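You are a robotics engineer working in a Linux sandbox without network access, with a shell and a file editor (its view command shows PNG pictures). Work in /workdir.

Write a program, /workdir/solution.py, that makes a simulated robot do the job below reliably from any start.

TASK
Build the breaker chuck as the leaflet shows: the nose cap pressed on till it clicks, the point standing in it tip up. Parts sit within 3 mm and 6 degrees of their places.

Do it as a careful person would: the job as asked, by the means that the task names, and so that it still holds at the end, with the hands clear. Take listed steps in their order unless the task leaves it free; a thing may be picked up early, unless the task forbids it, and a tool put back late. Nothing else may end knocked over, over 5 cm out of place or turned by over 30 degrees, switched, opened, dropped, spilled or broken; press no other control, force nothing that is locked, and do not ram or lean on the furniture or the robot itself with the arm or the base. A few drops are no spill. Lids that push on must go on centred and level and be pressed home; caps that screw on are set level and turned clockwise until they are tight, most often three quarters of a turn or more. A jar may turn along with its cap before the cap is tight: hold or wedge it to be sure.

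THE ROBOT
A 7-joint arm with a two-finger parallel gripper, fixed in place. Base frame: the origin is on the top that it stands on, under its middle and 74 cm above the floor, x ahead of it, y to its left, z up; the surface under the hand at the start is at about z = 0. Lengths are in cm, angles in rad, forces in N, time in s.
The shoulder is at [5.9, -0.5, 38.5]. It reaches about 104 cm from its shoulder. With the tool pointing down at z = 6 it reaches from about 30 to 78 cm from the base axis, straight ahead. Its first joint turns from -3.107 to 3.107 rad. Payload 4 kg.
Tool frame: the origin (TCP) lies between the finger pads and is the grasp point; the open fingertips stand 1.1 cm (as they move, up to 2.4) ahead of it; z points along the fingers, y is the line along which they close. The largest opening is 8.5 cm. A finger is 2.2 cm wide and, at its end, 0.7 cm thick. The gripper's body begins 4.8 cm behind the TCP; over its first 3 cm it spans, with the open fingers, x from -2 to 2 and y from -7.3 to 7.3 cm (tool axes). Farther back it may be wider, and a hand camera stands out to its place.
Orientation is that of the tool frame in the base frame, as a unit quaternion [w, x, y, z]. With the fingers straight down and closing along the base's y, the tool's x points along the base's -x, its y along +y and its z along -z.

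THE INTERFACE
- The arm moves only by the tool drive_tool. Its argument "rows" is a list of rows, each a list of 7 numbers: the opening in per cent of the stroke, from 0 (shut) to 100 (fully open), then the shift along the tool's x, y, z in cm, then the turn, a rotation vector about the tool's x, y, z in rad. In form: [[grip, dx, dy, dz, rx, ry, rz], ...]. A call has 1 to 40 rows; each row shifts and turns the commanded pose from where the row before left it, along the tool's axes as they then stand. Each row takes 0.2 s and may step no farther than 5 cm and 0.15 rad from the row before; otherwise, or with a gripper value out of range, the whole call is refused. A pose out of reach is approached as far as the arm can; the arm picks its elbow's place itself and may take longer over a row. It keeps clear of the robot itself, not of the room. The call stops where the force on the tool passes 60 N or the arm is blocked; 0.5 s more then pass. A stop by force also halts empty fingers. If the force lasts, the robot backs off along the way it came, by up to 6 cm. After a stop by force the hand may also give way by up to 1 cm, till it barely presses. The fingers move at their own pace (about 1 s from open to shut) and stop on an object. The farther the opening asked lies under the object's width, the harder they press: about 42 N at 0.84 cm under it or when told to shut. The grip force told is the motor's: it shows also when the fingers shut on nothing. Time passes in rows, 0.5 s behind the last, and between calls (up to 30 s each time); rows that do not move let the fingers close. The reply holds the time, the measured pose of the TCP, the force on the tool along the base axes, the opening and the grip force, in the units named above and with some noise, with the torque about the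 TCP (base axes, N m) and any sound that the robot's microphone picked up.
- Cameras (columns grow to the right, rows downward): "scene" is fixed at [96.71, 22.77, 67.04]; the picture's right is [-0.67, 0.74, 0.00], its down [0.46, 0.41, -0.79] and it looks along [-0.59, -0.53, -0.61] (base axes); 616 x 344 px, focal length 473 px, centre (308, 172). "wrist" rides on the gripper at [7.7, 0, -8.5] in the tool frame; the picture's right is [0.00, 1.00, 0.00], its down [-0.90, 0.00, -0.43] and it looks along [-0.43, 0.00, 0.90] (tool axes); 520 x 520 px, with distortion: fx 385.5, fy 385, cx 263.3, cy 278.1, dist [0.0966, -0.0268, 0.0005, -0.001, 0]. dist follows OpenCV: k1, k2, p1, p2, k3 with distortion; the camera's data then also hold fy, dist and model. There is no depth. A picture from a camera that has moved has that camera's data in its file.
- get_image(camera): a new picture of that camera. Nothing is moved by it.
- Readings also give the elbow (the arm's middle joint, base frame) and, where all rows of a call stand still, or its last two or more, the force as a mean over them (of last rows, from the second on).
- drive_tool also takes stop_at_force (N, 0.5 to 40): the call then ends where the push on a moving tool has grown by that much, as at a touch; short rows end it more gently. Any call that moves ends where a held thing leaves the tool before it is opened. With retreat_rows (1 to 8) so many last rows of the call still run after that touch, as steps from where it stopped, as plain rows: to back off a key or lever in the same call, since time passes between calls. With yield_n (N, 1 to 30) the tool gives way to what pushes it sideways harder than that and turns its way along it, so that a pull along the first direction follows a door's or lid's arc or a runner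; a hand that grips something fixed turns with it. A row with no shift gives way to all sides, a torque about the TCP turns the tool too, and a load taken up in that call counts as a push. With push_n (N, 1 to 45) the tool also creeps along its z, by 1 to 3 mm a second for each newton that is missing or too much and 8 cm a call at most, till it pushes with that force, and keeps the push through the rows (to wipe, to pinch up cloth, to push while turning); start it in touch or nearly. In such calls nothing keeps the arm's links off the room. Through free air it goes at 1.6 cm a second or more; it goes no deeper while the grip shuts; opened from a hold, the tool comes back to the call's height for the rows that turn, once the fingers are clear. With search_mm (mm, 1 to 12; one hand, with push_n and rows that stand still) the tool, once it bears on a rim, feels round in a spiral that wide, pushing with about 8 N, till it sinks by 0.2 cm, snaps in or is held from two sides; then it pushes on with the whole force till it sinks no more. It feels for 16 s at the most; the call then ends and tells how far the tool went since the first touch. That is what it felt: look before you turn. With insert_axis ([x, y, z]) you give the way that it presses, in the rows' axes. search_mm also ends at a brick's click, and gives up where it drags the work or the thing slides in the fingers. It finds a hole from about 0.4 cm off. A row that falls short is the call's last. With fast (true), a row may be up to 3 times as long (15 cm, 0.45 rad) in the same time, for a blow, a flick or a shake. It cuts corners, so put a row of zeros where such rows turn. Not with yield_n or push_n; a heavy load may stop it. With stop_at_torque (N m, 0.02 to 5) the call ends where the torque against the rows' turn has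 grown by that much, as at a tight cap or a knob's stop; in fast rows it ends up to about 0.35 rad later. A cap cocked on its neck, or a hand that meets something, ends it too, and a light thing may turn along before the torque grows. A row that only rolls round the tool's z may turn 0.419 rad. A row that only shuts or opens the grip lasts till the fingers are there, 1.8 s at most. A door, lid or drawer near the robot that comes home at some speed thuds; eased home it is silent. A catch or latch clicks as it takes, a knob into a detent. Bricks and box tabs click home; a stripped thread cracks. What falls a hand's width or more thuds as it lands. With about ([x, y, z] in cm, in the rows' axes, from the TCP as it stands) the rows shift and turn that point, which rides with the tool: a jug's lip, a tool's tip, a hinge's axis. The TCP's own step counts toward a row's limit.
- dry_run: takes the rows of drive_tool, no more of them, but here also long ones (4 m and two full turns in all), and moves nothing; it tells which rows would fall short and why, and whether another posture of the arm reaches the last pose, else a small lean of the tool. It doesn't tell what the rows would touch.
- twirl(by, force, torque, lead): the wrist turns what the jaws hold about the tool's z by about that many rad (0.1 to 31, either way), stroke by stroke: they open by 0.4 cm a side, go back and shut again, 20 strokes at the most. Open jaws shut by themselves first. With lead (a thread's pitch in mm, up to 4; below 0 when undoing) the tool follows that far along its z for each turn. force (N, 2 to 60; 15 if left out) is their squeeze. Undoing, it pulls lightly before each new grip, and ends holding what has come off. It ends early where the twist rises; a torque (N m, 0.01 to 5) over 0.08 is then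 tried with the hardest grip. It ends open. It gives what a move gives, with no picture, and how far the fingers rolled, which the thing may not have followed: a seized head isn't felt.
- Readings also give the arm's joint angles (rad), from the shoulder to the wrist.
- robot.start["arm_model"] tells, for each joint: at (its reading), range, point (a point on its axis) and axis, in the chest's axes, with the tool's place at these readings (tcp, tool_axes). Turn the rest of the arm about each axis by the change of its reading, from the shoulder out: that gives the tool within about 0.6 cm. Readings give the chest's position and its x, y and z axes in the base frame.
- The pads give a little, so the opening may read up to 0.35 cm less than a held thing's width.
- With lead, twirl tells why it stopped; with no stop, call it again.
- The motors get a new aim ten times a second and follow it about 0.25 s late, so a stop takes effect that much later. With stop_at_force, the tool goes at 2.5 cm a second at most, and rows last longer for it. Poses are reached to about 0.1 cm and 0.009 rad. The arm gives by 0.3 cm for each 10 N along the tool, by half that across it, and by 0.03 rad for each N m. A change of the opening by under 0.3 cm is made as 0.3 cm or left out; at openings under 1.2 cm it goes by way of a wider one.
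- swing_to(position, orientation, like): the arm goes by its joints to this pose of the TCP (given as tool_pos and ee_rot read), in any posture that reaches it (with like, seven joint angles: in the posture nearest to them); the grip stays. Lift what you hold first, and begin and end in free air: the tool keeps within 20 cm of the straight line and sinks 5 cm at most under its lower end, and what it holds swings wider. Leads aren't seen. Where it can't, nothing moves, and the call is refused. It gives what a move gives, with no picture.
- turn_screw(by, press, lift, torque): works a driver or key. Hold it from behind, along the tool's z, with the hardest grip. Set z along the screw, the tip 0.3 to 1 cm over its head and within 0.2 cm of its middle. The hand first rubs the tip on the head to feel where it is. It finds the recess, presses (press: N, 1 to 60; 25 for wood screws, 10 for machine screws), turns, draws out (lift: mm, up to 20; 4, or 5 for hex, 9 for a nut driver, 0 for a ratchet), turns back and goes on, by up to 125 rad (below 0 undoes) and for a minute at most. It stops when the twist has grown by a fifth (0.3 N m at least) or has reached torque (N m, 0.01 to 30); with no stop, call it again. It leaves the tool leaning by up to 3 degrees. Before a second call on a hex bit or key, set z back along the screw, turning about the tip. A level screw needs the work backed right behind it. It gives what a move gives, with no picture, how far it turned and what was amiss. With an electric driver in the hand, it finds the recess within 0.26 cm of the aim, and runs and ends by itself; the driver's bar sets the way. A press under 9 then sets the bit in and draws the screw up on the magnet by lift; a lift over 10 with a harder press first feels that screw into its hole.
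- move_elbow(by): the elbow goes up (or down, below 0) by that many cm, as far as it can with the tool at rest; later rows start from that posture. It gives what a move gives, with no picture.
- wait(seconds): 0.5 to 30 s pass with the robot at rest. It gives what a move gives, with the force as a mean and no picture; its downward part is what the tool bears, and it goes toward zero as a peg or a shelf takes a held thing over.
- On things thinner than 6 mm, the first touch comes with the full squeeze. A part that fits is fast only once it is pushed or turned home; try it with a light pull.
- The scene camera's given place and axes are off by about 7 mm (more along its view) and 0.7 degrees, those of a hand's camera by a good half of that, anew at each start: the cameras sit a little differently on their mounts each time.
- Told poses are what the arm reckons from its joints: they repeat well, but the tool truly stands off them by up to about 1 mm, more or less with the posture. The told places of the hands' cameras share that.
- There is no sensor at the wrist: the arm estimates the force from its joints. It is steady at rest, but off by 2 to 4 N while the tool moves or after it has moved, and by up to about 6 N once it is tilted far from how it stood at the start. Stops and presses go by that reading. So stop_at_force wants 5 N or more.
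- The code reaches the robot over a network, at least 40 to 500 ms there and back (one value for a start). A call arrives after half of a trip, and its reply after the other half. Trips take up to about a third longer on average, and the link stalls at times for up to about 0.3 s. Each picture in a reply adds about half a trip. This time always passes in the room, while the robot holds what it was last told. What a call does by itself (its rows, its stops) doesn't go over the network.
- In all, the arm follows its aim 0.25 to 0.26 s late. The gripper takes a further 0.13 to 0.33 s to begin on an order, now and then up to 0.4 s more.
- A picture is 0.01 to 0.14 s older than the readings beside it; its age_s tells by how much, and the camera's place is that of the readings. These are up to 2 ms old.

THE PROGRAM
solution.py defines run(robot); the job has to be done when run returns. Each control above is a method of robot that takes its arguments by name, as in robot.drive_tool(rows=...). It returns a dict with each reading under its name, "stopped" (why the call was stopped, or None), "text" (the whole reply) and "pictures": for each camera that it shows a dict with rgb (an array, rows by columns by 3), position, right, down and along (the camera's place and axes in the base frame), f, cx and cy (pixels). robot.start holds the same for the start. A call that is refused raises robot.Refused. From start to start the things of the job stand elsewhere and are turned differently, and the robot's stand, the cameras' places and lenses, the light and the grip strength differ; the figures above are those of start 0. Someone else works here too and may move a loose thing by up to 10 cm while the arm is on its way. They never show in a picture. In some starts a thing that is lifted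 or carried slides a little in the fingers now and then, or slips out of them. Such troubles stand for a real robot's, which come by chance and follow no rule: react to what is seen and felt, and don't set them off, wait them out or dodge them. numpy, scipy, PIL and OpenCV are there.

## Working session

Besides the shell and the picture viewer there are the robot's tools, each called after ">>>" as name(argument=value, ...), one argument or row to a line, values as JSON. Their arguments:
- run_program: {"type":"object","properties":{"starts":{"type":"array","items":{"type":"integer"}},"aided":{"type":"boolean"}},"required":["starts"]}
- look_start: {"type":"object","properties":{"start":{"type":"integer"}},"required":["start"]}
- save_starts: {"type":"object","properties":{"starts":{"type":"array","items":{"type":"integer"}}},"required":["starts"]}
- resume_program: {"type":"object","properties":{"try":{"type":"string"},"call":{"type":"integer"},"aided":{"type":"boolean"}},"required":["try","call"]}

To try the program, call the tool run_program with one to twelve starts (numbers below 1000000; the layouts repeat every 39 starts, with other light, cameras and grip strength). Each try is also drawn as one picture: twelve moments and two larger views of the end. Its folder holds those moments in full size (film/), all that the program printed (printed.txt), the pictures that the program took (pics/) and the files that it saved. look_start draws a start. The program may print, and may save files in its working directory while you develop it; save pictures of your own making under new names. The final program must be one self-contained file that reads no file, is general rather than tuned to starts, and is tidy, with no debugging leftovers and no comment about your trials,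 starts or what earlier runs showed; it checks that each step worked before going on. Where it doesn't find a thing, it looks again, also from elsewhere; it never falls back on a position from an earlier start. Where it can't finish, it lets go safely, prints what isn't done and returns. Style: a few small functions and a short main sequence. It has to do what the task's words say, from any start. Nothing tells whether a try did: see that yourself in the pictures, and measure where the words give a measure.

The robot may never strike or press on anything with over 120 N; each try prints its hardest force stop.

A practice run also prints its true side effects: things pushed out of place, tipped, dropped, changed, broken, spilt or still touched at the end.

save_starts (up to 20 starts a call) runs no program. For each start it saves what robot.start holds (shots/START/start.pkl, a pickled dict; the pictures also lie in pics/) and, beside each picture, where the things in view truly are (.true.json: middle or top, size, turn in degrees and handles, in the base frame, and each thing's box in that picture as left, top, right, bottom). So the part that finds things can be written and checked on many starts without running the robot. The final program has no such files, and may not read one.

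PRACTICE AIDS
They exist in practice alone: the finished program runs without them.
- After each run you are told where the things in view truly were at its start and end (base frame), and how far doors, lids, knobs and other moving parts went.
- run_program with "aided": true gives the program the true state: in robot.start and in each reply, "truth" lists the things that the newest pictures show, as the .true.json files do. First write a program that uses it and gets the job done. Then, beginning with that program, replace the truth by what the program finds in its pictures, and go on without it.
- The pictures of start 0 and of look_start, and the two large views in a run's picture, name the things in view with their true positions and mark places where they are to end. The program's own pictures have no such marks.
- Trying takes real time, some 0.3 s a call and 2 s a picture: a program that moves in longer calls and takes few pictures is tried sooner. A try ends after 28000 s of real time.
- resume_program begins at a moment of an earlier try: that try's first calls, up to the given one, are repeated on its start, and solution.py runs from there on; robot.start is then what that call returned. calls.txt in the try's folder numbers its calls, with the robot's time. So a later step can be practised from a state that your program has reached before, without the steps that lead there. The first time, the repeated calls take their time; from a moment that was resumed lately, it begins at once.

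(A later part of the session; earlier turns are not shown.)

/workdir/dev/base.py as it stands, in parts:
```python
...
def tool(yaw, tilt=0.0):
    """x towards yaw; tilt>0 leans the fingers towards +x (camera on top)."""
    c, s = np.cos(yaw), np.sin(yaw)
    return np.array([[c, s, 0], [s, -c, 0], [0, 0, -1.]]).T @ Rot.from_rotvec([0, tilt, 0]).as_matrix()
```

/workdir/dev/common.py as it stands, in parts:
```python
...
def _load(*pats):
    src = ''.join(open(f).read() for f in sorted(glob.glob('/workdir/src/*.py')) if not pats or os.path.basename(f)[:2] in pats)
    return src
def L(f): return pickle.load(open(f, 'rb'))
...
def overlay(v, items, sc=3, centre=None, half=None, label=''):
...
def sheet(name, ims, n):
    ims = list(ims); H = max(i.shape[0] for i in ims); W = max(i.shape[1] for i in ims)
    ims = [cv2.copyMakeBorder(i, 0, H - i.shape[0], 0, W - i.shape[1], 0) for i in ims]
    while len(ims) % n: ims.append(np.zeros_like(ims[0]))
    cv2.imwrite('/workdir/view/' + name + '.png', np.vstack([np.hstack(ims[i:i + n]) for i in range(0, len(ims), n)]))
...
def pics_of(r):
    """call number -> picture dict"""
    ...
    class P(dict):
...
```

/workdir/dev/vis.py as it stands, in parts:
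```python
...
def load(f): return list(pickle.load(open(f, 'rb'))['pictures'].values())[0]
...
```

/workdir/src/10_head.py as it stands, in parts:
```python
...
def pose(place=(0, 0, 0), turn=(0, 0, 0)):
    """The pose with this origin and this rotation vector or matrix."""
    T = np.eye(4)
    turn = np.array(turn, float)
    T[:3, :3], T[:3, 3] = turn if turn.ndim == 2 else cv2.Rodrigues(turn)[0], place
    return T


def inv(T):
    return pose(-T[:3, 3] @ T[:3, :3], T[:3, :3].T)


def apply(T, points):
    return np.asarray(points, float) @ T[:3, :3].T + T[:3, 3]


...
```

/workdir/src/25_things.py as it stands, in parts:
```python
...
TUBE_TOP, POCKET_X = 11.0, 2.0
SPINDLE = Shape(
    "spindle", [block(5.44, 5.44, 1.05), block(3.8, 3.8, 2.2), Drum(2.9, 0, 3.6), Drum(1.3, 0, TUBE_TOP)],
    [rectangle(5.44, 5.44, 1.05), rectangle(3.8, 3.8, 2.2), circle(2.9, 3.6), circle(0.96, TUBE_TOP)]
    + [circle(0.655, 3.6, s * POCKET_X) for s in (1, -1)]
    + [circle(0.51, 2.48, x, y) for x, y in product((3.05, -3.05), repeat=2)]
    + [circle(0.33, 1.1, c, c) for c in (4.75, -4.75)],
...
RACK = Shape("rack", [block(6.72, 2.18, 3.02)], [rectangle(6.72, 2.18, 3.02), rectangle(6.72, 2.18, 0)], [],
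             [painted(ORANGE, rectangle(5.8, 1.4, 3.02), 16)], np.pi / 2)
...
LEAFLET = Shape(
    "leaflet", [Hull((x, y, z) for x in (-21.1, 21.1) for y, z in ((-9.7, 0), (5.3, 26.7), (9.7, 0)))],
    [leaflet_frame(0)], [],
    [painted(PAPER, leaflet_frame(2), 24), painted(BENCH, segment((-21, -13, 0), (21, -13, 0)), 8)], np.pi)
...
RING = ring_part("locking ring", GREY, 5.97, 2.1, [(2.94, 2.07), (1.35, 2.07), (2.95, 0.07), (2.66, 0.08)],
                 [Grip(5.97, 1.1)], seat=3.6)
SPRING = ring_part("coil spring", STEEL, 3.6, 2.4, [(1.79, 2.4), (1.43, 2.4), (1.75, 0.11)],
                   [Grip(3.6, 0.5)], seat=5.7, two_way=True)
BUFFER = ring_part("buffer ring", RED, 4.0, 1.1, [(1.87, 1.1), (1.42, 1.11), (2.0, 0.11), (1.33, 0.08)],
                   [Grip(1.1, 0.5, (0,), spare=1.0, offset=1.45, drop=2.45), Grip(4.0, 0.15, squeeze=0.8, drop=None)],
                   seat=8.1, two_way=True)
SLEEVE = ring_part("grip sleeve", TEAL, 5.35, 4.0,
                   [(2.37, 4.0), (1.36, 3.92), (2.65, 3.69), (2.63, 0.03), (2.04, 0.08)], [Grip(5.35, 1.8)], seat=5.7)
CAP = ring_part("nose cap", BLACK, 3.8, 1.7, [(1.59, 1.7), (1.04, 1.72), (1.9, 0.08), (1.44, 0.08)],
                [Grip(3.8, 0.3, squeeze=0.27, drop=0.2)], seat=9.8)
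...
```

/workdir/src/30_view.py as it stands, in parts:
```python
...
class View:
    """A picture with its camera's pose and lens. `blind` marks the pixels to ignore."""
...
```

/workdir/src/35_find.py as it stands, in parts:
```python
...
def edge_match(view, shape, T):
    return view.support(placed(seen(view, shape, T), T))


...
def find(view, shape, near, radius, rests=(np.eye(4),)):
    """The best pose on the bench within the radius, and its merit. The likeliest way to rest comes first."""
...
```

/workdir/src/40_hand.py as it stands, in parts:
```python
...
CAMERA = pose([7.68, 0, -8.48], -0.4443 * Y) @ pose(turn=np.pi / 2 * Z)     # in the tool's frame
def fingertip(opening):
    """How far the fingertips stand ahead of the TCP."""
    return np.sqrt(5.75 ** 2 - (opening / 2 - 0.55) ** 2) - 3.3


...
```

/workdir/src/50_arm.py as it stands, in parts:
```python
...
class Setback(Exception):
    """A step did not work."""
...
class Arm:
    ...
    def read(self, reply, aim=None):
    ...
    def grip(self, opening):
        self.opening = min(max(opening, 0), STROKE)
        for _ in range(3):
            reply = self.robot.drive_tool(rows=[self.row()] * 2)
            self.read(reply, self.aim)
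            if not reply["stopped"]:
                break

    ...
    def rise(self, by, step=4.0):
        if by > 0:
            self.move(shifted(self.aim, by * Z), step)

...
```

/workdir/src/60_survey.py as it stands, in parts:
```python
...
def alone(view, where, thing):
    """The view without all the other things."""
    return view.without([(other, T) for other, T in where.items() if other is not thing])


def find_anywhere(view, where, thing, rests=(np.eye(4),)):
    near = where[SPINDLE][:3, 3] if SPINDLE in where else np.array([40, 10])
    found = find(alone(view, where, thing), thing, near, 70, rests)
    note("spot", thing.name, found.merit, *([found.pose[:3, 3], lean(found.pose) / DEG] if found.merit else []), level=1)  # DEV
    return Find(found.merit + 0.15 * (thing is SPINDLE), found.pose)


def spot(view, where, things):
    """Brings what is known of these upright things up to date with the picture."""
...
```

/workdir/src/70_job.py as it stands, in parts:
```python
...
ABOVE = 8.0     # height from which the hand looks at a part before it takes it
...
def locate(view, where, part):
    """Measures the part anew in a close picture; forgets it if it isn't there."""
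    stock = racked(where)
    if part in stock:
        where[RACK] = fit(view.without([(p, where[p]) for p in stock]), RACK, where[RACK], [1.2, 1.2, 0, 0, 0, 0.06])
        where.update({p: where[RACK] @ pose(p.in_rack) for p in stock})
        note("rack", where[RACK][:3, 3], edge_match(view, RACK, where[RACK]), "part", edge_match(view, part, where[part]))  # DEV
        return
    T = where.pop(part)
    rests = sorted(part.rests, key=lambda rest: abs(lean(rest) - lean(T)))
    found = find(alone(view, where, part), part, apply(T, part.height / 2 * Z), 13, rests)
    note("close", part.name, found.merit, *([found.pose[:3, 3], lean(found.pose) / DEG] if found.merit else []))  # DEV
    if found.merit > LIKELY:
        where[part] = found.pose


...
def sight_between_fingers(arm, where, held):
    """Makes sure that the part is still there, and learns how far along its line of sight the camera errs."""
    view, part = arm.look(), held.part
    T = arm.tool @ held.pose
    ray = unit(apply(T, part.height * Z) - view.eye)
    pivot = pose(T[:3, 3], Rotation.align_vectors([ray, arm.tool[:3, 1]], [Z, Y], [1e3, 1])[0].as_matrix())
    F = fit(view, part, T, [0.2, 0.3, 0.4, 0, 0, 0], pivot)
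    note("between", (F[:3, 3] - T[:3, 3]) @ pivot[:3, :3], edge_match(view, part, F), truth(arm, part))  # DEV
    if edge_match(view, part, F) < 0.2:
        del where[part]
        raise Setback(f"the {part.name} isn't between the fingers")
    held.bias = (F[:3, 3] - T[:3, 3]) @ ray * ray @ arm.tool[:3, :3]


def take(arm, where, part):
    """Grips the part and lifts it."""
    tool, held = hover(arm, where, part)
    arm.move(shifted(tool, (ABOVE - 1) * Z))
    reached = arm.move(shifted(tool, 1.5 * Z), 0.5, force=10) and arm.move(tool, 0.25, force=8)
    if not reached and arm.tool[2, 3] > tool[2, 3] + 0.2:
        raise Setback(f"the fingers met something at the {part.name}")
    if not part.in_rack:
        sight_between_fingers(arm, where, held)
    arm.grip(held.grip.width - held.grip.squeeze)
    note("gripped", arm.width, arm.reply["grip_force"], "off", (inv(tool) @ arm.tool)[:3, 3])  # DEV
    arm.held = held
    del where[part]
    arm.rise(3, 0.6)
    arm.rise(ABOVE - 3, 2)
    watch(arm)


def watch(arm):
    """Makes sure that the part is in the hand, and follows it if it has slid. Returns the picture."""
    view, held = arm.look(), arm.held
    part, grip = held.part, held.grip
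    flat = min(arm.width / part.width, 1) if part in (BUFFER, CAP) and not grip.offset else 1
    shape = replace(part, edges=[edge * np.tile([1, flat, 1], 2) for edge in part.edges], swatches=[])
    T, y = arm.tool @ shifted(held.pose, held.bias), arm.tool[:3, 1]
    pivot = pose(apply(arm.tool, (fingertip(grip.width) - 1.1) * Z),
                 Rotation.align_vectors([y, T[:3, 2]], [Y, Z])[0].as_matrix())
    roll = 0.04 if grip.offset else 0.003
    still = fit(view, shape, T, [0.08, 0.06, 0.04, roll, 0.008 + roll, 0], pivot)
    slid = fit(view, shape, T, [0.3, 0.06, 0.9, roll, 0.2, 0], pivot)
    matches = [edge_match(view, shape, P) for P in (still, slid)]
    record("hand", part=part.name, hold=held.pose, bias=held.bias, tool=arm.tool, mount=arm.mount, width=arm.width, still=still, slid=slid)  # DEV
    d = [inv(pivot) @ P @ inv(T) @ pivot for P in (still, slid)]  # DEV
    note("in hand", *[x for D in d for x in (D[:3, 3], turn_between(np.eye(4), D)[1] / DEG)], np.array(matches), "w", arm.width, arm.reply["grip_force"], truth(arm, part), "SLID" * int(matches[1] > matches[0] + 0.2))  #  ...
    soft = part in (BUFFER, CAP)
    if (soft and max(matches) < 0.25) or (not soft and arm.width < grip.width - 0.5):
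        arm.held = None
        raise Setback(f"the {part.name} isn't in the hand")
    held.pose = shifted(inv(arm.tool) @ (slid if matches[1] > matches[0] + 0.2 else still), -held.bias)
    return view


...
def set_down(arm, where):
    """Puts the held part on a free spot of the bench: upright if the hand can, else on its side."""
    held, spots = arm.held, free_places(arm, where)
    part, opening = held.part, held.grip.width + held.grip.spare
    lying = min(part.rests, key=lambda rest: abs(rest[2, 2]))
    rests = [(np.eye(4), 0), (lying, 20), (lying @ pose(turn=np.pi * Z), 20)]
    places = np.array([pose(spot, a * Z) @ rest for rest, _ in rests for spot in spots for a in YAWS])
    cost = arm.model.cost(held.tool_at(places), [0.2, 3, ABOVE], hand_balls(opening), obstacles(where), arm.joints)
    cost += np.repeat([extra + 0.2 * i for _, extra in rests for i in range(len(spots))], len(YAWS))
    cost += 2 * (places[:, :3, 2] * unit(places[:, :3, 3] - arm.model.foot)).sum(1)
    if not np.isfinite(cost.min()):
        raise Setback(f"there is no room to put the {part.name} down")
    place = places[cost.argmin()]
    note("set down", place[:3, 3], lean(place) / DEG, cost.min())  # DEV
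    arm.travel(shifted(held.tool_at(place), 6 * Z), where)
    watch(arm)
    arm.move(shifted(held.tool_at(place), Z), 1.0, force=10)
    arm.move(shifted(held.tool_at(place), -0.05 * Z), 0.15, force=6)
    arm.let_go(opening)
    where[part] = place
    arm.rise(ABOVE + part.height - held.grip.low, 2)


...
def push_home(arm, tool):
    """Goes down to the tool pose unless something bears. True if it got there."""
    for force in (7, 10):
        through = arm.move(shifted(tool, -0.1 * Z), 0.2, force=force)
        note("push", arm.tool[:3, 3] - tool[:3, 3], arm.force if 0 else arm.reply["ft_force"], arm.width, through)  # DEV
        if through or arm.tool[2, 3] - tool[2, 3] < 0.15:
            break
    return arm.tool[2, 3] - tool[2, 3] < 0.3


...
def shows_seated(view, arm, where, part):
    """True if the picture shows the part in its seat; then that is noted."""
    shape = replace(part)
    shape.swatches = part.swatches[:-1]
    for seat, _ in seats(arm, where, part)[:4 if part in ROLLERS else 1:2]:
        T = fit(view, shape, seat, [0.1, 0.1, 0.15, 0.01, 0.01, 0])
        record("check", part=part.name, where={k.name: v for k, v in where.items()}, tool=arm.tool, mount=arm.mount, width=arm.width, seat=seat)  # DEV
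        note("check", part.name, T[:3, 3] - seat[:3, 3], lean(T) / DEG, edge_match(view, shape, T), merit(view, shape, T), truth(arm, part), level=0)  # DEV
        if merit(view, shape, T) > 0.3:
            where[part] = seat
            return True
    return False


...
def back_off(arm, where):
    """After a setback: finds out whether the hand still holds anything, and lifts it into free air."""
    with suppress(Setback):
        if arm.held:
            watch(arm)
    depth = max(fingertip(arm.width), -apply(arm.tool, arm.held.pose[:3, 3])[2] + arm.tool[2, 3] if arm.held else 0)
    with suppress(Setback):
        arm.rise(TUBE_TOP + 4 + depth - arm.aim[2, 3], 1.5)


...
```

```bash
cd /workdir && python - <<'E'
s=open('src/70_job.py').read()
def rep(a,b):
    global s
    assert s.count(a)==1,(a,s.count(a)); s=s.replace(a,b)
rep('''"part", edge_match(view, part, where[part]))  # DEV
        return''','''"part", edge_match(view, part, where[part]))  # DEV
        if edge_match(view, part, where[part]) < 0.2:
            del where[part]
        return''')
rep('''    del where[part]
    arm.rise(3, 0.6)
    arm.rise(ABOVE - 3, 2)
    watch(arm)
''','''    arm.rise(3, 0.6)
    arm.rise(ABOVE - 3, 2)
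    watch(arm)
    del where[part]
''')
rep('''    shape = replace(part, edges=[edge * np.tile([1, flat, 1], 2) for edge in part.edges], swatches=[])
''','''    shape = copy(part)
    shape.edges = [edge * np.tile([1, flat, 1], 2) for edge in part.edges]
''')
rep('''    soft = part in (BUFFER, CAP)
    if (soft and max(matches) < 0.25) or (not soft and arm.width < grip.width - 0.5):
        arm.held = None
        raise Setback(f"the {part.name} isn't in the hand")
''','''    if (max(matches) < 0.25) if grip.squeeze < 1 else (arm.width < grip.width - 0.5):
        arm.held = None
    if not arm.held or max(matches) < 0.2:
        raise Setback(f"the {part.name} isn't where it should be in the hand")
''')
rep('''6 * Z), where)
    watch(arm)
''','''6 * Z), where)
''')
rep('''    shape = replace(part)
''','''    shape = copy(part)
''')
rep('''    depth = max(fingertip(arm.width), -apply(arm.tool, arm.held.pose[:3, 3])[2] + arm.tool[2, 3] if arm.held else 0)
    with suppress(Setback):
        arm.rise(TUBE_TOP + 4 + depth - arm.aim[2, 3], 1.5)
''','''    lowest = arm.aim @ (arm.held.pose if arm.held else pose(fingertip(arm.width) * Z))
    with suppress(Setback):
        arm.rise(TUBE_TOP + 4 - lowest[2, 3], 1.5)
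''')
rep("arm.force if 0 else arm.reply","arm.reply")
open('src/70_job.py','w').write(s)
s=open('src/60_survey.py').read()
rep('''    near = where[SPINDLE][:3, 3] if SPINDLE in where else np.array([40, 10])
    found = find(alone(view, where, thing), thing, near, 70, rests)
''','''    near, radius = (where[SPINDLE][:3, 3], 60) if SPINDLE in where else (np.array([40, 10]), 70)
    found = find(alone(view, where, thing), thing, near, radius, rests)
''')
open('src/60_survey.py','w').write(s)
E
python dev/build.py; cat runs/01[02]_*/log.txt | grep HEARD | awk '{print $2,$3,$4}' | sort | uniq -c; python - <<'E'
import pickle
for d in ['012_start3','012_start4','012_start20']:
    r=[r for r in pickle.load(open(f'/workdir/runs/{d}/records.pkl','rb')) if r['kind']=='state' and 'setback' in r['label']][0]
    print(r['width'], r['opening'], r['reply']['grip_force'], r['reply']['text'][:300])
E
cat > dev/v1.py <<'E'
from common import *
exec(_load()); exec(open('dev/devtail.py').read().split('#EXPERIMENT')[0])
names={SPINDLE:'spindle',RACK:'rack',LEAFLET:'leaflet',SLEEVE:'sleeve',BUFFER:'buffer',RING:'locking ring',CAP:'nose cap',SPRING:'spring'}
for s in range(int(sys.argv[1]),39,2):
    st=L(f'shots/{s}/start.pkl'); tr=json.load(open(glob.glob(f'shots/{s}/pics/*scene*.true.json')[0]))
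    tr=tr['things'] if isinstance(tr,dict) else tr
    where={}; t0=time.process_time(); spot(View(st['pictures']['scene']),where,list(names)); out=[]
    for th,k in names.items():
        t=[t for t in tr if k in t['name']]
        if th in where:
            d=np.linalg.norm(where[th][:2,3]-np.array(t[0].get('centre',t[0].get('middle')))[:2]) if t else 99
            if d>3: out.append(f'BAD {k} {d:.1f}')
        elif t: out.append(f'miss {k}')
    print(s,round(time.process_time()-t0,1),out,flush=True)
E
python dev/v1.py 0 > /tmp/a.txt 2>&1 & python dev/v1.py 1 > /tmp/b.txt 2>&1; wait; sort -n /tmp/a.txt /tmp/b.txt | cut -c1-200
```

```text
1326 lines
      5 HEARD snap 
      2 HEARD thud 
0.28 0.19999999999999996 0.1 t: 68.5
tool_pos: [53.81, 38.42, 21.5]
ee_rot: [-0.005, 0.987, 0.135, -0.088]
ft_force: [1.2, -1.0, 3.1]
ft_torque: [0.06, 0.14, -0.17]
grip_width: 0.28
grip_force: 0.1
joint angles: [0.628, 1.014, 0.0, 0.84, -0.091, 1.44, -0.34]
elbow: [35.2, 20.6, 60.7]
chest position: [0.01, -0.0, 38.46]
chest ax
0.11 0.19999999999999996 0.1 t: 108.4
tool_pos: [38.79, 1.34, 14.22]
ee_rot: [0.019, 0.985, 0.158, -0.07]
ft_force: [-0.3, 0.4, -0.9]
ft_torque: [0.09, -0.05, -0.02]
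grip_width: 0.11
grip_force: 0.1
joint angles: [0.106, 0.595, 0.033, 2.107, 0.056, 0.578, 0.19]
elbow: [29.61, 2.0, 73.3]
chest position: [0.01, -0.01, 38.47]
ches
3.57 3.53 0.1 t: 374.1
tool_pos: [53.39, 32.42, 16.46]
ee_rot: [-0.019, 0.981, 0.152, 0.116]
ft_force: [0.0, 0.6, 0.8]
ft_torque: [0.0, -0.24, -0.09]
grip_width: 3.57
grip_force: 0.1
joint angles: [0.646, 0.752, 0.012, 1.625, 0.126, 0.546, -0.429]
elbow: [29.29, 16.81, 69.21]
chest position: [-0.0, -0.01, 38.5]
c
0 2.3 ['BAD spindle 99.0', 'BAD rack 99.0']
1 2.5 ['BAD spindle 99.0', 'BAD rack 99.0']
2 2.5 ['BAD spindle 99.0', 'BAD rack 99.0', 'BAD leaflet 99.0']
3 2.4 ['BAD spindle 99.0', 'BAD rack 99.0', 'miss nose cap']
4 3.2 ['BAD spindle 99.0', 'BAD rack 99.0']
5 2.8 ['BAD spindle 99.0', 'BAD rack 99.0']
6 3.1 ['BAD spindle 99.0', 'BAD rack 99.0', 'BAD leaflet 99.0']
7 3.2 ['BAD spindle 99.0', 'BAD rack 99.0', 'miss spring']
8 3.0 ['BAD spindle 99.0', 'BAD rack 99.0', 'BAD leaflet 99.0']
9 3.0 ['BAD spindle 99.0', 'BAD rack 99.0', 'BAD leaflet 99.0']
10 3.3 ['BAD spindle 99.0', 'BAD rack 99.0']
11 3.1 ['BAD spindle 99.0', 'BAD rack 99.0']
12 2.9 ['BAD spindle 99.0', 'BAD rack 99.0', 'BAD leaflet 99.0']
13 3.0 ['BAD spindle 99.0', 'BAD rack 99.0', 'BAD leaflet 99.0', 'miss spring']
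14 3.0 ['BAD spindle 99.0', 'BAD rack 99.0', 'BAD leaflet 99.0']
15 2.9 ['BAD spindle 99.0', 'BAD rack 99.0', 'BAD leaflet 99.0']
16 2.8 ['BAD spindle 99.0', 'BAD rack 99.0']
17 2.7 ['BAD spindle 99.0', 'BAD rack 99.0', 'BAD leaflet 99.0']
18 2.8 ['BAD spindle 99.0', 'BAD rack 99.0']
19 3.2 ['BAD spindle 99.0', 'BAD rack 99.0']
20 2.7 ['BAD spindle 99.0', 'BAD rack 99.0', 'BAD leaflet 99.0']
21 2.8 ['BAD spindle 99.0', 'BAD rack 99.0', 'miss buffer']
22 2.9 ['BAD spindle 99.0', 'BAD rack 99.0']
23 3.0 ['BAD spindle 99.0', 'BAD rack 99.0', 'BAD leaflet 99.0']
24 2.9 ['BAD spindle 99.0', 'BAD rack 99.0', 'BAD leaflet 99.0']
25 3.1 ['BAD spindle 99.0', 'BAD rack 99.0', 'miss locking ring']
26 2.5 ['BAD spindle 99.0', 'BAD rack 99.0']
27 2.5 ['BAD spindle 99.0', 'BAD rack 99.0', 'BAD leaflet 99.0']
28 2.9 ['BAD spindle 99.0', 'BAD rack 99.0', 'BAD leaflet 99.0']
29 2.7 ['BAD spindle 99.0', 'BAD rack 99.0', 'BAD leaflet 99.0', 'BAD sleeve 4.5', 'BAD buffer 3.1', 'BAD nose cap 4.9', 'BAD spring 3.0']
30 2.7 ['BAD spindle 99.0', 'BAD rack 99.0', 'BAD leaflet 99.0']
31 2.7 ['BAD spindle 99.0', 'BAD rack 99.0', 'BAD leaflet 99.0']
32 2.7 ['BAD spindle 99.0', 'BAD rack 99.0', 'BAD leaflet 99.0']
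33 2.6 ['BAD spindle 99.0', 'BAD rack 99.0', 'BAD leaflet 99.0']
34 2.5 ['BAD spindle 99.0', 'BAD rack 99.0']
35 2.6 ['BAD spindle 99.0', 'BAD rack 99.0']
36 2.8 ['BAD spindle 99.0', 'BAD rack 99.0', 'miss spring']
37 2.2 ['BAD spindle 99.0', 'BAD rack 99.0']
38 2.7 ['BAD spindle 99.0', 'BAD rack 99.0']
```

>>> run_program(
  starts=[1,3,4,6,8,9,16,20],
  aided=true,
)

```text
start 1: the program ran to its end; ended at 228 s after 120 calls; force stops 0; side effects: none; picture: runs/014_start1/film.png
truly, at the start (base frame, cm): locking roller middle [25.3, 30.6, 3.4], turned 9.0 degrees; locking roller middle [29.5, 31.3, 3.4], turned 9.0 degrees; locking ring middle [36.6, 13.0, 1.1], turned -38.0 degrees; coil spring middle [69.7, 33.9, 1.2], turned -152.0 degrees; buffer ring middle [69.7, 26.7, 0.6], turned 113.0 degrees; grip sleeve middle [58.0, 32.4, 2.0], turned -114.0 degrees; short breaker point middle [20.8, 29.9, 8.4], turned 9.0 degrees; rubber nose cap middle [27.0, 37.7, 0.9], turned 9.0 degrees; chuck leaflet middle [34.6, 57.3, 13.3], turned 14.0 degrees
truly, at the end (base frame, cm): locking ring middle [44.5, 29.7, 4.7], turned -58.0 degrees; coil spring middle [69.7, 33.9, 1.2], turned -152.0 degrees; buffer ring middle [69.7, 26.7, 0.6], turned 113.0 degrees; grip sleeve middle [58.0, 32.4, 2.0], turned -114.0 degrees; short breaker point middle [20.8, 29.9, 8.4], turned 9.0 degrees; rubber nose cap middle [27.0, 37.7, 0.9], turned 9.0 degrees
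[52] SETBACK the second locking roller slipped in the fingers TRUE [31.1, 26.3, 0.6] tilt 90 in tool [ 2.82  0.95 12.62]
[119] SETBACK the fingers can't get at the coil spring TRUE [69.7, 33.9, 1.2] tilt 0 in tool [-2.43  2.02 40.64]
[119] SETBACK the fingers can't get at the coil spring TRUE [69.7, 33.9, 1.2] tilt 0 in tool [-2.43  2.02 40.64]
[119] SETBACK the fingers can't get at the coil spring TRUE [69.7, 33.9, 1.2] tilt 0 in tool [-2.43  2.02 40.64]
[119] SETBACK the fingers can't get at the coil spring TRUE [69.7, 33.9, 1.2] tilt 0 in tool [-2.43  2.02 40.64]
[119] SETBACK the fingers can't get at the coil spring TRUE [69.7, 33.9, 1.2] tilt 0 in tool [-2.43  2.02 40.64]
[119] SETBACK the fingers can't get at the coil spring TRUE [69.7, 33.9, 1.2] tilt 0 in tool [-2.43  2.02 40.64]
Stopped: the fingers can't get at the coil spring. Not done: coil spring, buffer ring, grip sleeve, nose cap, point.
calls 120 cpu 29

start 3: the program ran to its end; ended at 445 s after 225 calls; force stops 0; side effects: none; picture: runs/014_start3/film.png
truly, at the start (base frame, cm): locking roller middle [35.3, 35.6, 3.4], turned 9.0 degrees; locking roller middle [39.5, 36.3, 3.4], turned 9.0 degrees; locking ring middle [67.3, 34.9, 1.1], turned -68.0 degrees; coil spring middle [76.5, 33.4, 1.2], turned -7.0 degrees; buffer ring middle [58.1, 45.3, 0.6], turned 127.0 degrees; grip sleeve middle [82.7, 45.4, 2.0], turned -116.0 degrees; short breaker point middle [30.8, 34.9, 8.4], turned 9.0 degrees; rubber nose cap middle [23.9, 38.4, 0.9], turned 180.0 degrees; chuck leaflet middle [43.4, 63.3, 13.3], turned 2.0 degrees
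truly, at the end (base frame, cm): locking ring middle [54.5, 34.7, 4.7], turned -59.0 degrees; grip sleeve middle [54.5, 34.6, 7.7], turned -2.0 degrees; short breaker point middle [54.5, 34.6, 14.0], turned -36.0 degrees; rubber nose cap middle [54.5, 34.6, 10.7], turned -140.0 degrees; chuck leaflet middle [43.4, 63.3, 13.3], turned 2.0 degrees
The chuck is built.
calls 225 cpu 29

start 4: the program ran to its end; ended at 426 s after 222 calls; force stops 0; side effects: none; picture: runs/014_start4/film.png
truly, at the start (base frame, cm): locking roller middle [36.0, 7.3, 3.4], turned -36.0 degrees; locking roller middle [39.4, 4.8, 3.4], turned -36.0 degrees; locking ring middle [77.2, -26.2, 1.1], turned 35.0 degrees; coil spring middle [63.9, -4.3, 1.2], turned 151.0 degrees; buffer ring middle [39.7, -19.9, 0.6], turned 159.0 degrees; grip sleeve middle [54.5, 5.1, 2.0], turned 127.0 degrees; short breaker point middle [32.3, 10.0, 8.4], turned -36.0 degrees; rubber nose cap middle [33.4, -2.8, 0.9], turned 5.0 degrees; chuck leaflet middle [69.2, 16.1, 13.3], turned -42.0 degrees
truly, at the end (base frame, cm): locking ring middle [48.9, -6.9, 4.7], turned 151.0 degrees; grip sleeve middle [48.8, -6.9, 7.7], turned 106.0 degrees; short breaker point middle [48.8, -7.0, 14.0], turned -111.0 degrees; rubber nose cap middle [48.9, -7.0, 10.7], turned -1.0 degrees; chuck leaflet middle [69.2, 16.1, 13.3], turned -42.0 degrees
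[75] SETBACK the locking ring slipped in the fingers TRUE [77.8, -24.0, 1.1] tilt 0 in tool [-1.7  -2.25  9.86]
The chuck is built.
calls 222 cpu 33

start 6: the program ran to its end; ended at 450 s after 241 calls; force stops 0; side effects: none; picture: runs/014_start6/film.png
truly, at the start (base frame, cm): locking roller middle [69.7, -20.6, 3.4], turned -171.0 degrees; locking roller middle [65.5, -21.3, 3.4], turned -171.0 degrees; locking ring middle [43.3, -32.0, 1.1], turned -4.0 degrees; coil spring middle [45.8, -9.6, 1.2], turned 141.0 degrees; buffer ring middle [22.5, -41.0, 0.6], turned -57.0 degrees; grip sleeve middle [25.0, -24.7, 2.0], turned -76.0 degrees; short breaker point middle [74.2, -19.9, 8.4], turned -171.0 degrees; rubber nose cap middle [86.5, -11.9, 0.9], turned 5.0 degrees
truly, at the end (base frame, cm): locking ring middle [50.5, -19.7, 4.7], turned -12.0 degrees; grip sleeve middle [50.4, -19.6, 7.7], turned -31.0 degrees; short breaker point middle [50.5, -19.6, 14.0], turned 174.0 degrees; rubber nose cap middle [50.5, -19.6, 10.7], turned 107.0 degrees; chuck leaflet middle [53.0, -50.7, 13.3], turned -174.0 degrees
[77] SETBACK the locking ring slipped in the fingers TRUE [42.4, -31.6, 1.1] tilt 0 in tool [-1.93  0.94  9.91]
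[159] SETBACK the grip sleeve isn't between the fingers TRUE [19.3, -26.3, 2.0] tilt 0 in tool [ 5.41 -1.68  3.18]
The chuck is built.
calls 241 cpu 34

start 8: the program ran to its end; ended at 421 s after 218 calls; force stops 0; side effects: none; picture: runs/014_start8/film.png
truly, at the start (base frame, cm): locking roller middle [36.0, 14.4, 3.4], turned -36.0 degrees; locking roller middle [39.4, 11.9, 3.4], turned -36.0 degrees; locking ring middle [63.3, -7.5, 1.1], turned 93.0 degrees; coil spring middle [54.0, -15.2, 1.2], turned -111.0 degrees; buffer ring middle [70.7, -13.3, 0.6], turned -28.0 degrees; grip sleeve middle [45.0, -11.3, 2.0], turned -16.0 degrees; short breaker point middle [32.3, 17.1, 8.4], turned -36.0 degrees; rubber nose cap middle [38.6, 0.8, 0.9], turned 123.0 degrees
truly, at the end (base frame, cm): locking ring middle [48.9, 0.1, 4.7], turned -167.0 degrees; grip sleeve middle [48.9, 0.0, 7.7], turned -22.0 degrees; short breaker point middle [48.9, 0.1, 14.0], turned -36.0 degrees; rubber nose cap middle [48.9, 0.1, 10.7], turned 132.0 degrees; chuck leaflet middle [58.4, 27.3, 13.3], turned -49.0 degrees
The chuck is built.
calls 218 cpu 32

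start 9: the program ran to its end; ended at 537 s after 305 calls; force stops 0; side effects: none; picture: runs/014_start9/film.png
truly, at the start (base frame, cm): locking roller middle [25.3, 25.6, 3.4], turned 9.0 degrees; locking roller middle [29.5, 26.3, 3.4], turned 9.0 degrees; locking ring middle [32.7, 38.0, 1.1], turned -167.0 degrees; coil spring middle [72.8, 24.8, 1.2], turned -80.0 degrees; buffer ring middle [44.3, 37.7, 0.6], turned 109.0 degrees; grip sleeve middle [81.1, 35.0, 2.0], turned -12.0 degrees; short breaker point middle [20.8, 24.9, 8.4], turned 9.0 degrees; rubber nose cap middle [59.4, 30.0, 0.9], turned 62.0 degrees
truly, at the end (base frame, cm): locking ring middle [44.5, 24.7, 4.7], turned -173.0 degrees; grip sleeve middle [44.6, 24.6, 7.7], turned 103.0 degrees; short breaker point middle [63.0, 34.2, 8.0], turned -90.0 degrees; rubber nose cap middle [44.5, 24.6, 10.7], turned 55.0 degrees
[215] SETBACK the point doesn't go in TRUE [44.5, 24.7, 14.0] tilt 1 in tool [-0.95 -0.07  5.16]
solution.py:374: RuntimeWarning: invalid value encountered in scalar divide
  return (values * shown).sum(-1) / np.maximum(shown.sum(-1), 0.5 * shown.shape[-1])
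[250] SETBACK the point can't be pinned down TRUE [63.0, 34.2, 8.0] tilt 0 in tool [  6.1  -46.57   9.68]
[304] SETBACK the fingers can't get at the point TRUE [63.0, 34.2, 8.0] tilt 0 in tool [-13.92 -37.67  27.82]
[304] SETBACK the fingers can't get at the point TRUE [63.0, 34.2, 8.0] tilt 0 in tool [-13.92 -37.67  27.82]
[304] SETBACK the fingers can't get at the point TRUE [63.0, 34.2, 8.0] tilt 0 in tool [-13.92 -37.67  27.82]
[304] SETBACK the fingers can't get at the point TRUE [63.0, 34.2, 8.0] tilt 0 in tool [-13.92 -37.67  27.82]
Stopped: the fingers can't get at the point. Not done: point.
calls 305 cpu 52

start 16: the program ran to its end; ended at 373 s after 225 calls; force stops 0; side effects: none; picture: runs/014_start16/film.png
truly, at the start (base frame, cm): locking ring middle [55.8, 39.6, 1.1], turned -18.0 degrees; coil spring middle [58.1, 21.1, 1.2], turned -61.0 degrees; buffer ring middle [76.2, 41.7, 0.6], turned -7.0 degrees; grip sleeve middle [64.5, 40.1, 2.0], turned -167.0 degrees; short breaker point middle [25.8, 29.9, 8.4], turned 9.0 degrees; rubber nose cap middle [70.2, 21.1, 0.9], turned -150.0 degrees; chuck leaflet middle [44.1, 58.8, 13.3], turned 11.0 degrees; circuit board middle [-15.4, 33.5, 0.7], turned 12.0 degrees
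truly, at the end (base frame, cm): locking ring middle [49.6, 29.6, 4.7], turned -23.0 degrees; grip sleeve middle [49.6, 29.6, 7.7], turned -157.0 degrees; short breaker point middle [49.5, 29.6, 14.0], turned -81.0 degrees; rubber nose cap middle [49.5, 29.6, 10.7], turned -125.0 degrees; chuck leaflet middle [44.1, 58.8, 13.3], turned 11.0 degrees
The chuck is built.
calls 225 cpu 33

start 20: the program ran to its end; ended at 455 s after 241 calls; force stops 0; side effects: none; picture: runs/014_start20/film.png
truly, at the start (base frame, cm): locking roller middle [40.3, 25.6, 3.4], turned 9.0 degrees; locking roller middle [44.5, 26.3, 3.4], turned 9.0 degrees; locking ring middle [72.5, 18.9, 1.1], turned 18.0 degrees; coil spring middle [70.3, 31.5, 1.2], turned -172.0 degrees; buffer ring middle [78.3, 35.9, 0.6], turned 70.0 degrees; grip sleeve middle [61.6, 39.0, 2.0], turned 89.0 degrees; short breaker point middle [35.8, 24.9, 8.4], turned 9.0 degrees; rubber nose cap middle [48.8, 36.5, 0.9], turned 13.0 degrees
truly, at the end (base frame, cm): locking ring middle [59.6, 24.7, 4.7], turned 26.0 degrees; grip sleeve middle [59.5, 24.6, 7.7], turned 82.0 degrees; short breaker point middle [59.5, 24.6, 14.0], turned -78.0 degrees; rubber nose cap middle [59.5, 24.6, 10.7], turned -7.0 degrees; chuck leaflet middle [55.4, 56.0, 13.3], turned 8.0 degrees
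[27] SETBACK the first locking roller slipped in the fingers TRUE [44.5, 26.2, 3.4] tilt 0 in tool [0.12 0.14 4.61]
The chuck is built.
calls 241 cpu 30
```

```bash
cd /workdir && sed -n '/SETBACK the second/,/plan locking ring/p' runs/014_start1/log.txt | cut -c1-250; grep -n "spot" runs/014_start1/log.txt | head -20; echo; sed -n '/plan point/,$p' runs/014_start9/log.txt | cut -c1-250 | head -60; echo;  grep -B5 -A8 SETBACK runs/014_start20/log.txt | cut -c1-250
```

```text
[52] SETBACK the second locking roller slipped in the fingers TRUE [31.1, 26.3, 0.6] tilt 90 in tool [ 2.82  0.95 12.62]
[53] in hand [ 0. -0.  0.] -0.0 [-0.  -0.  -0.2] -0.44 [-0.07 -0.05] w 0.2 0.1 TRUE [31.1, 26.3, 0.6] tilt 90 in tool [ 2.83  0.93 12.63] 
[55] travel [32.08 29.04 29.16] cost 0.0 lifts 0.0 0.0 1 q [ 0.85  0.18  0.    2.12  0.03  0.58 -0.09]
[57] spot second locking roller 0.66 [32.21 25.54  0.6 ] 90.0
[57] plan second locking roller [32.21 25.54  0.6 ] lean 90.0 cost 17.32 tilt 45.0 yaw -31.39
[58] travel [32.56 25.33 10.61] cost 0.0 lifts 0.0 0.0 1 q [ 0.3   0.99  0.    1.75 -0.64  1.08 -0.33]
[60] close second locking roller 0.9 [31.72 26.05  0.6 ] 90.0
[60] plan second locking roller [31.72 26.05  0.6 ] lean 90.0 cost 16.98 tilt 45.0 yaw -27.47
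[64] gripped 1.2 19.0 off [-0.04  0.04 -0.03]
[67] in hand [-0.15  0.06  0.  ] 0.03 [-0.06  0.01  0.4 ] -9.63 [0.32 0.47] w 1.2 18.6 TRUE [31.2, 26.4, 8.6] tilt 90 in tool [ 0.7  -0.05  2.16] 
[67] travel [39.35 28.76 16.91] cost 0.46 lifts 0.15 0.15 4 q [ 1.13  0.72  0.    2.42 -0.97 -0.78  0.01]
[72] in hand [-0.07 -0.09 -0.  ] 0.23 [ 0.21 -0.08  1.05] -14.45 [0.63 0.75] w 1.2 19.9 TRUE [41.5, 29.1, 15.8] tilt 1 in tool [0.78 0.02 2.28] 
[75] in hand [0.02 0.   0.  ] 0.1 [0.18 0.01 0.7 ] -2.96 [0.61 0.78] w 1.2 19.2 TRUE [42.4, 29.1, 6.3] tilt 1 in tool [0.72 0.06 2.27] 
[75] line up [-0.09  0.07 -0.05] spindle [-0.09  0.07 -0.06] aim off [ 0.02 -0.01 -0.01] [0.17 0.06 0.08]
[77] push [ 0.02  0.04 -0.17] [-0.5 -0.3 -0.4] 1.2 True
[78] at release TRUE [42.4, 29.2, 4.9] tilt 0 in tool [0.81 0.09 2.28]
[82] check second locking roller [0.   0.   0.01] 0.1 0.64 0.57 TRUE [42.5, 29.3, 3.8] tilt 0 in tool [-7.35 -0.03 11.84]
[82] plan locking ring [36.62 13.36 -0.  ] lean 0.0 cost 2.72 tilt 12.0 yaw 150.0
1:[0] spot spindle 0.51 [46.02 29.72 -0.  ] 0.0
2:[0] spot rack 0.79 [26.83 30.63 -0.  ] 0.0
3:[0] spot leaflet 0.88 [35.56 57.53 -0.  ] 0.0
4:[0] spot grip sleeve 0.8 [59.19 32.67  0.  ] 0.0
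5:[0] spot buffer ring 0.88 [70.86 27.08 -0.  ] 0.0
6:[0] spot locking ring 0.87 [38.32 13.07 -0.  ] 0.0
7:[0] spot nose cap 0.72 [28.44 37.84 -0.  ] 0.0
8:[0] spot coil spring 0.74 [70.77 34.39 -0.  ] 0.0
10:[4] spot nose cap 0.61 [69.28 34.05  0.  ] 0.0
48:[57] spot second locking roller 0.66 [32.21 25.54  0.6 ] 90.0
83:[116] spot coil spring 0.2 [65.94 42.71 -0.  ] 0.0
85:[118] spot coil spring 0.26 [31.54 31.68  0.  ] 0.0
86:[119] spot coil spring 0.64 [-9.81  7.86  1.8 ] 90.0

[188] plan point [20.76 24.87  0.4 ] lean 0.0 cost 1.11 tilt 12.0 yaw -170.68
[189] travel [21.04 24.91 20.31] cost 0.0 lifts 0.0 0.0 1 q [ 0.88  0.41  0.    2.16 -0.2   0.74  2.59]
[191] rack [25.04 25.57 -0.  ] 0.96 part 0.68
[191] plan point [20.74 24.87  0.4 ] lean 0.0 cost 0.94 tilt 12.0 yaw -170.78
[195] gripped 1.82 38.2 off [0.08 0.01 0.04]
[198] in hand [-0.1   0.05 -0.  ] 0.33 [ 0.23  0.01 -1.64] 0.35 [0.69 0.85] w 1.82 37.3 TRUE [20.7, 24.9, 15.2] tilt 0 in tool [-0.81  0.05  5.11] 
[198] travel [44.52 24.22 27.52] cost 0.0 lifts 0.0 0.0 1 q [ 0.43  0.45  0.    1.76 -0.25  0.9   1.46]
[200] in hand [-0.    0.02 -0.  ] 0.07 [-0.23 -0.01 -0.36] -11.2 [0.52 0.7 ] w 1.82 37.7 TRUE [44.5, 24.4, 22.3] tilt 1 in tool [-0.88 -0.02  5.12] 
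[202] in hand [ 0.11 -0.02 -0.  ] -0.11 [-0.37 -0.04 -0.34] -11.22 [0.61 0.68] w 1.82 37.7 TRUE [44.4, 24.4, 18.8] tilt 1 in tool [-0.8  -0.01  5.13] 
[202] line up [0.03 0.23 0.05] spindle [-0.02  0.06  0.02] aim off [-0.05 -0.06 -0.03] [ 0.03  0.07 -0.27]
[204] STOP stopped in row 27: the force on the tool changed by as much as was asked; the commanded pose now lies on the r
[204] push [0.05 0.01 1.29] [ 0.4  1.  -1.6] 1.82 False
[205] STOP stopped in row 4: the force on the tool changed by as much as was asked; the commanded pose now lies on the ro
[205] push [0.04 0.03 1.28] [ 1.3  1.4 -0.8] 1.82 False
[207] in hand [ 0.09 -0.03 -0.  ] 0.08 [-0.32 -0.01 -0.4 ] -10.78 [0.63 0.66] w 1.82 37.9 TRUE [44.5, 24.5, 18.8] tilt 0 in tool [-0.84  0.06  5.13] 
[207] line up [0.05 0.22 0.05] spindle [0.01 0.1  0.01] aim off [-0.04 -0.04 -0.03] [ 0.01 -0.06 -0.3 ]
[209] STOP stopped in row 26: the force on the tool changed by as much as was asked; the commanded pose now lies on the r
[209] push [-0.    0.05  1.28] [-0.1  0.5 -2. ] 1.82 False
[210] STOP stopped in row 4: the force on the tool changed by as much as was asked; the commanded pose now lies on the ro
[210] push [0.01 0.05 1.28] [ 0.4  0.  -3. ] 1.82 False
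[212] in hand [ 0.11 -0.02 -0.  ] -0.11 [ 0.26 -0.02 -0.24] 0.38 [0.67 0.71] w 1.82 37.2 TRUE [44.5, 24.6, 18.8] tilt 0 in tool [-0.83 -0.    5.19] 
[212] line up [ 0.02  0.27 -0.  ] spindle [0.03 0.1  0.02] aim off [ 0.01 -0.05  0.02] [ 0.    0.09 -0.31]
[214] STOP stopped in row 27: the force on the tool changed by as much as was asked; the commanded pose now lies on the r
[214] push [ 0.   -0.03  1.28] [ 0.1  0.2 -1.3] 1.82 False
[215] STOP stopped in row 4: the force on the tool changed by as much as was asked; the commanded pose now lies on the ro
[215] push [ 0.   -0.04  1.29] [ 0.3 -0.7 -1.8] 1.82 False
[215] SETBACK the point doesn't go in TRUE [44.5, 24.7, 14.0] tilt 1 in tool [-0.95 -0.07  5.16]
[216] in hand [ 0.08 -0.02  0.  ] -0.55 [-0.13  0.    0.13] -6.99 [0.36 0.6 ] w 1.82 37.8 TRUE [44.5, 24.7, 14.0] tilt 1 in tool [-0.96 -0.05  5.15] SLID
[217] set down [63.16 32.99  0.  ] 0.0 0.41
[217] travel [63.16 32.65 17.74] cost 0.05 lifts 0.0 0.0 1 q [ 0.38  0.95  0.    1.14 -0.37  0.95  1.4 ]
[220] STOP stopped in row 7: the force on the tool changed by as much as was asked; the commanded pose now lies on the ro
[222] plan point [63.16 32.99  0.  ] lean 0.0 cost 0.29 tilt 12.0 yaw 90.0
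[222] travel [63.16 32.71 19.91] cost 0.0 lifts 0.0 0.0 1 q [ 0.43  0.95  0.    1.04 -0.22  1.07  1.24]
[224] close point 0.28 [51.67 32.12 -0.  ] 0.0
[225] travel [60.47 31.18 29.07] cost 0.0 lifts 0.0 0.0 1 q [ 0.52  0.58  0.    1.55 -0.01  0.58  0.01]
[227] spot point 0.31 [61.44 49.09  0.9 ] 90.0
[227] travel [55.93 23.11 39.07] cost 0.0 lifts 0.0 0.0 1 q [ 0.4   0.31  0.    1.64 -0.07  0.77  0.16]
[229] spot point 0.37 [39.74 47.67  0.9 ] 90.0
[230] spot point 0.54 [87.76 46.36  0.9 ] 90.0
[230] travel [35.41 34.61 39.07] cost 0.0 lifts 0.0 0.0 1 q [ 0.9   0.09  0.    1.91  0.07  0.7  -0.16]
[232] spot point 0.47 [32.17 27.42  0.9 ] 90.0
[232] travel [41.23 13.47 38.99] cost 0.0 lifts 0.0 0.0 1 q [ 0.39  0.01  0.    1.94  0.04  0.93 -0.15]
[234] spot point 0.6 [ 64.6  -11.98   0.9 ] 90.0
[234] plan point [ 64.6  -11.98   0.9 ] lean 90.0 cost 1.15 tilt 60.0 yaw 9.29
[235] travel [ 56.68 -13.27  10.78] cost 0.0 lifts 0.0 0.0 1 q [-0.42  0.8   0.    2.07  1.03 -0.33 -0.49]
[237] close point 0.51 [ 45.25 -15.77   0.9 ] 90.0
[237] plan point [ 45.25 -15.77   0.9 ] lean 90.0 cost 1.85 tilt 65.0 yaw 9.14
[237] travel [ 53.03 -14.52  10.8 ] cost 0.0 lifts 0.0 0.0 2 q [-0.21  1.07  0.    1.19  0.16  1.3   0.29]
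[240] close point 0.5 [ 65.43 -12.62   0.9 ] 90.0
[240] plan point [ 65.43 -12.62   0.9 ] lean 90.0 cost 1.11 tilt 45.0 yaw 9.32
[240] travel [ 57.19 -13.97  10.62] cost 0.0 lifts 0.0 0.0 2 q [-0.54  0.92  0.    2.19  0.72 -0.76 -0.03]
[243] close point 0.48 [ 48.05 -15.47   0.9 ] 90.0
[243] plan point [ 48.05 -15.47   0.9 ] lean 90.0 cost 1.87 tilt 65.0 yaw 9.19
[243] travel [ 55.83 -14.22  10.8 ] cost 0.22 lifts 0.0 0.15 3 q [-0.19  1.13  0.    1.05  0.15  1.38  0.29]
[247] close point 0.53 [ 67.79 -12.22   0.9 ] 90.0
[247] plan point [ 67.79 -12.22   0.9 ] lean 90.0 cost 1.0 tilt 45.0 yaw 9.41
[247] travel [ 59.55 -13.59  10.62] cost 0.0 lifts 0.0 0.0 2 q [-0.5   0.92  0.    2.13  0.72 -0.72 -0.08]
[250] close point 0.43 [ 72.38 -11.46   0.9 ] 90.0
[250] SETBACK the point can't be pinned down TRUE [63.0, 34.2, 8.0] tilt 0 in tool [  6.1  -46.57   9.68]
[252] travel [ 56.54 -12.78  29.07] cost 0.0 lifts 0.0 0.0 1 q [-0.25  0.37  0.    1.91  0.02  0.42 -0.03]

[19] travel [45.22 26.7  13.9 ] cost 0.0 lifts 0.0 0.0 2 q [ 0.57  0.88  0.    1.44 -0.05  1.08 -0.13]
[22] rack [39.97 25.61 -0.  ] 0.85 part 0.54
[22] plan first locking roller [44.28 26.27  2.  ] lean 0.0 cost 2.98 tilt 15.0 yaw 23.67
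[26] gripped 1.22 18.1 off [ 0.06 -0.    0.05]
[27] STOP stopped in row 4: the held thing left the tool; the commanded pose is now the measured one
[27] SETBACK the first locking roller slipped in the fingers TRUE [44.5, 26.2, 3.4] tilt 0 in tool [0.12 0.14 4.61]
[28] in hand [ 0. -0.  0.] -0.0 [-0.01 -0.   -0.96] 4.59 [-0.04  0.27] w 0.27 0.1 TRUE [44.5, 26.2, 3.4] tilt 0 in tool [0.12 0.15 4.57] SLID
[29] plan first locking roller [44.28 26.27  2.  ] lean 0.0 cost 3.01 tilt 15.0 yaw 23.67
[30] travel [45.38 26.75 13.9 ] cost 0.0 lifts 0.0 0.0 1 q [ 0.57  0.88  0.    1.44 -0.05  1.08 -0.13]
[32] rack [39.98 25.61 -0.  ] 0.86 part 0.47
[32] plan first locking roller [44.29 26.27  2.  ] lean 0.0 cost 2.98 tilt 15.0 yaw 23.66
[36] gripped 1.18 20.3 off [ 0.07 -0.02 -0.03]
[39] in hand [-0.03 -0.   -0.02] -0.1 [ 0.07 -0.01 -0.13] -1.2 [0.58 0.59] w 1.18 19.8 TRUE [44.5, 26.3, 11.4] tilt 0 in tool [-0.36  0.04  2.66] 
[39] travel [63.58 25.28 17.62] cost 0.24 lifts 0.0 0.15 2 q [ 0.38  1.23  0.    0.51 -0.06  1.66 -0.23]
```

```bash
cd /workdir && cat > dev/f7.py <<'E'
from common import *
exec(_load()); exec(open('dev/devtail.py').read().split('#EXPERIMENT')[0])
d='runs/014_start1'; P=pics_of(d); R=L(d+'/records.pkl'); m=[r for r in R if 'mount' in r][-1]['mount']
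ims=[]
for n in (57,60,67,75):
    v=View(P[n]); v.camera=v.camera@inv(CAMERA)@m
    ims.append(overlay(v,[],sc=1)); 
    if n<61: ims.append(cv2.cvtColor((v.warmth*200).astype(np.uint8),cv2.COLOR_GRAY2BGR))
sheet('a',ims,3)
E
python dev/f7.py
```

```text
(no output)
```

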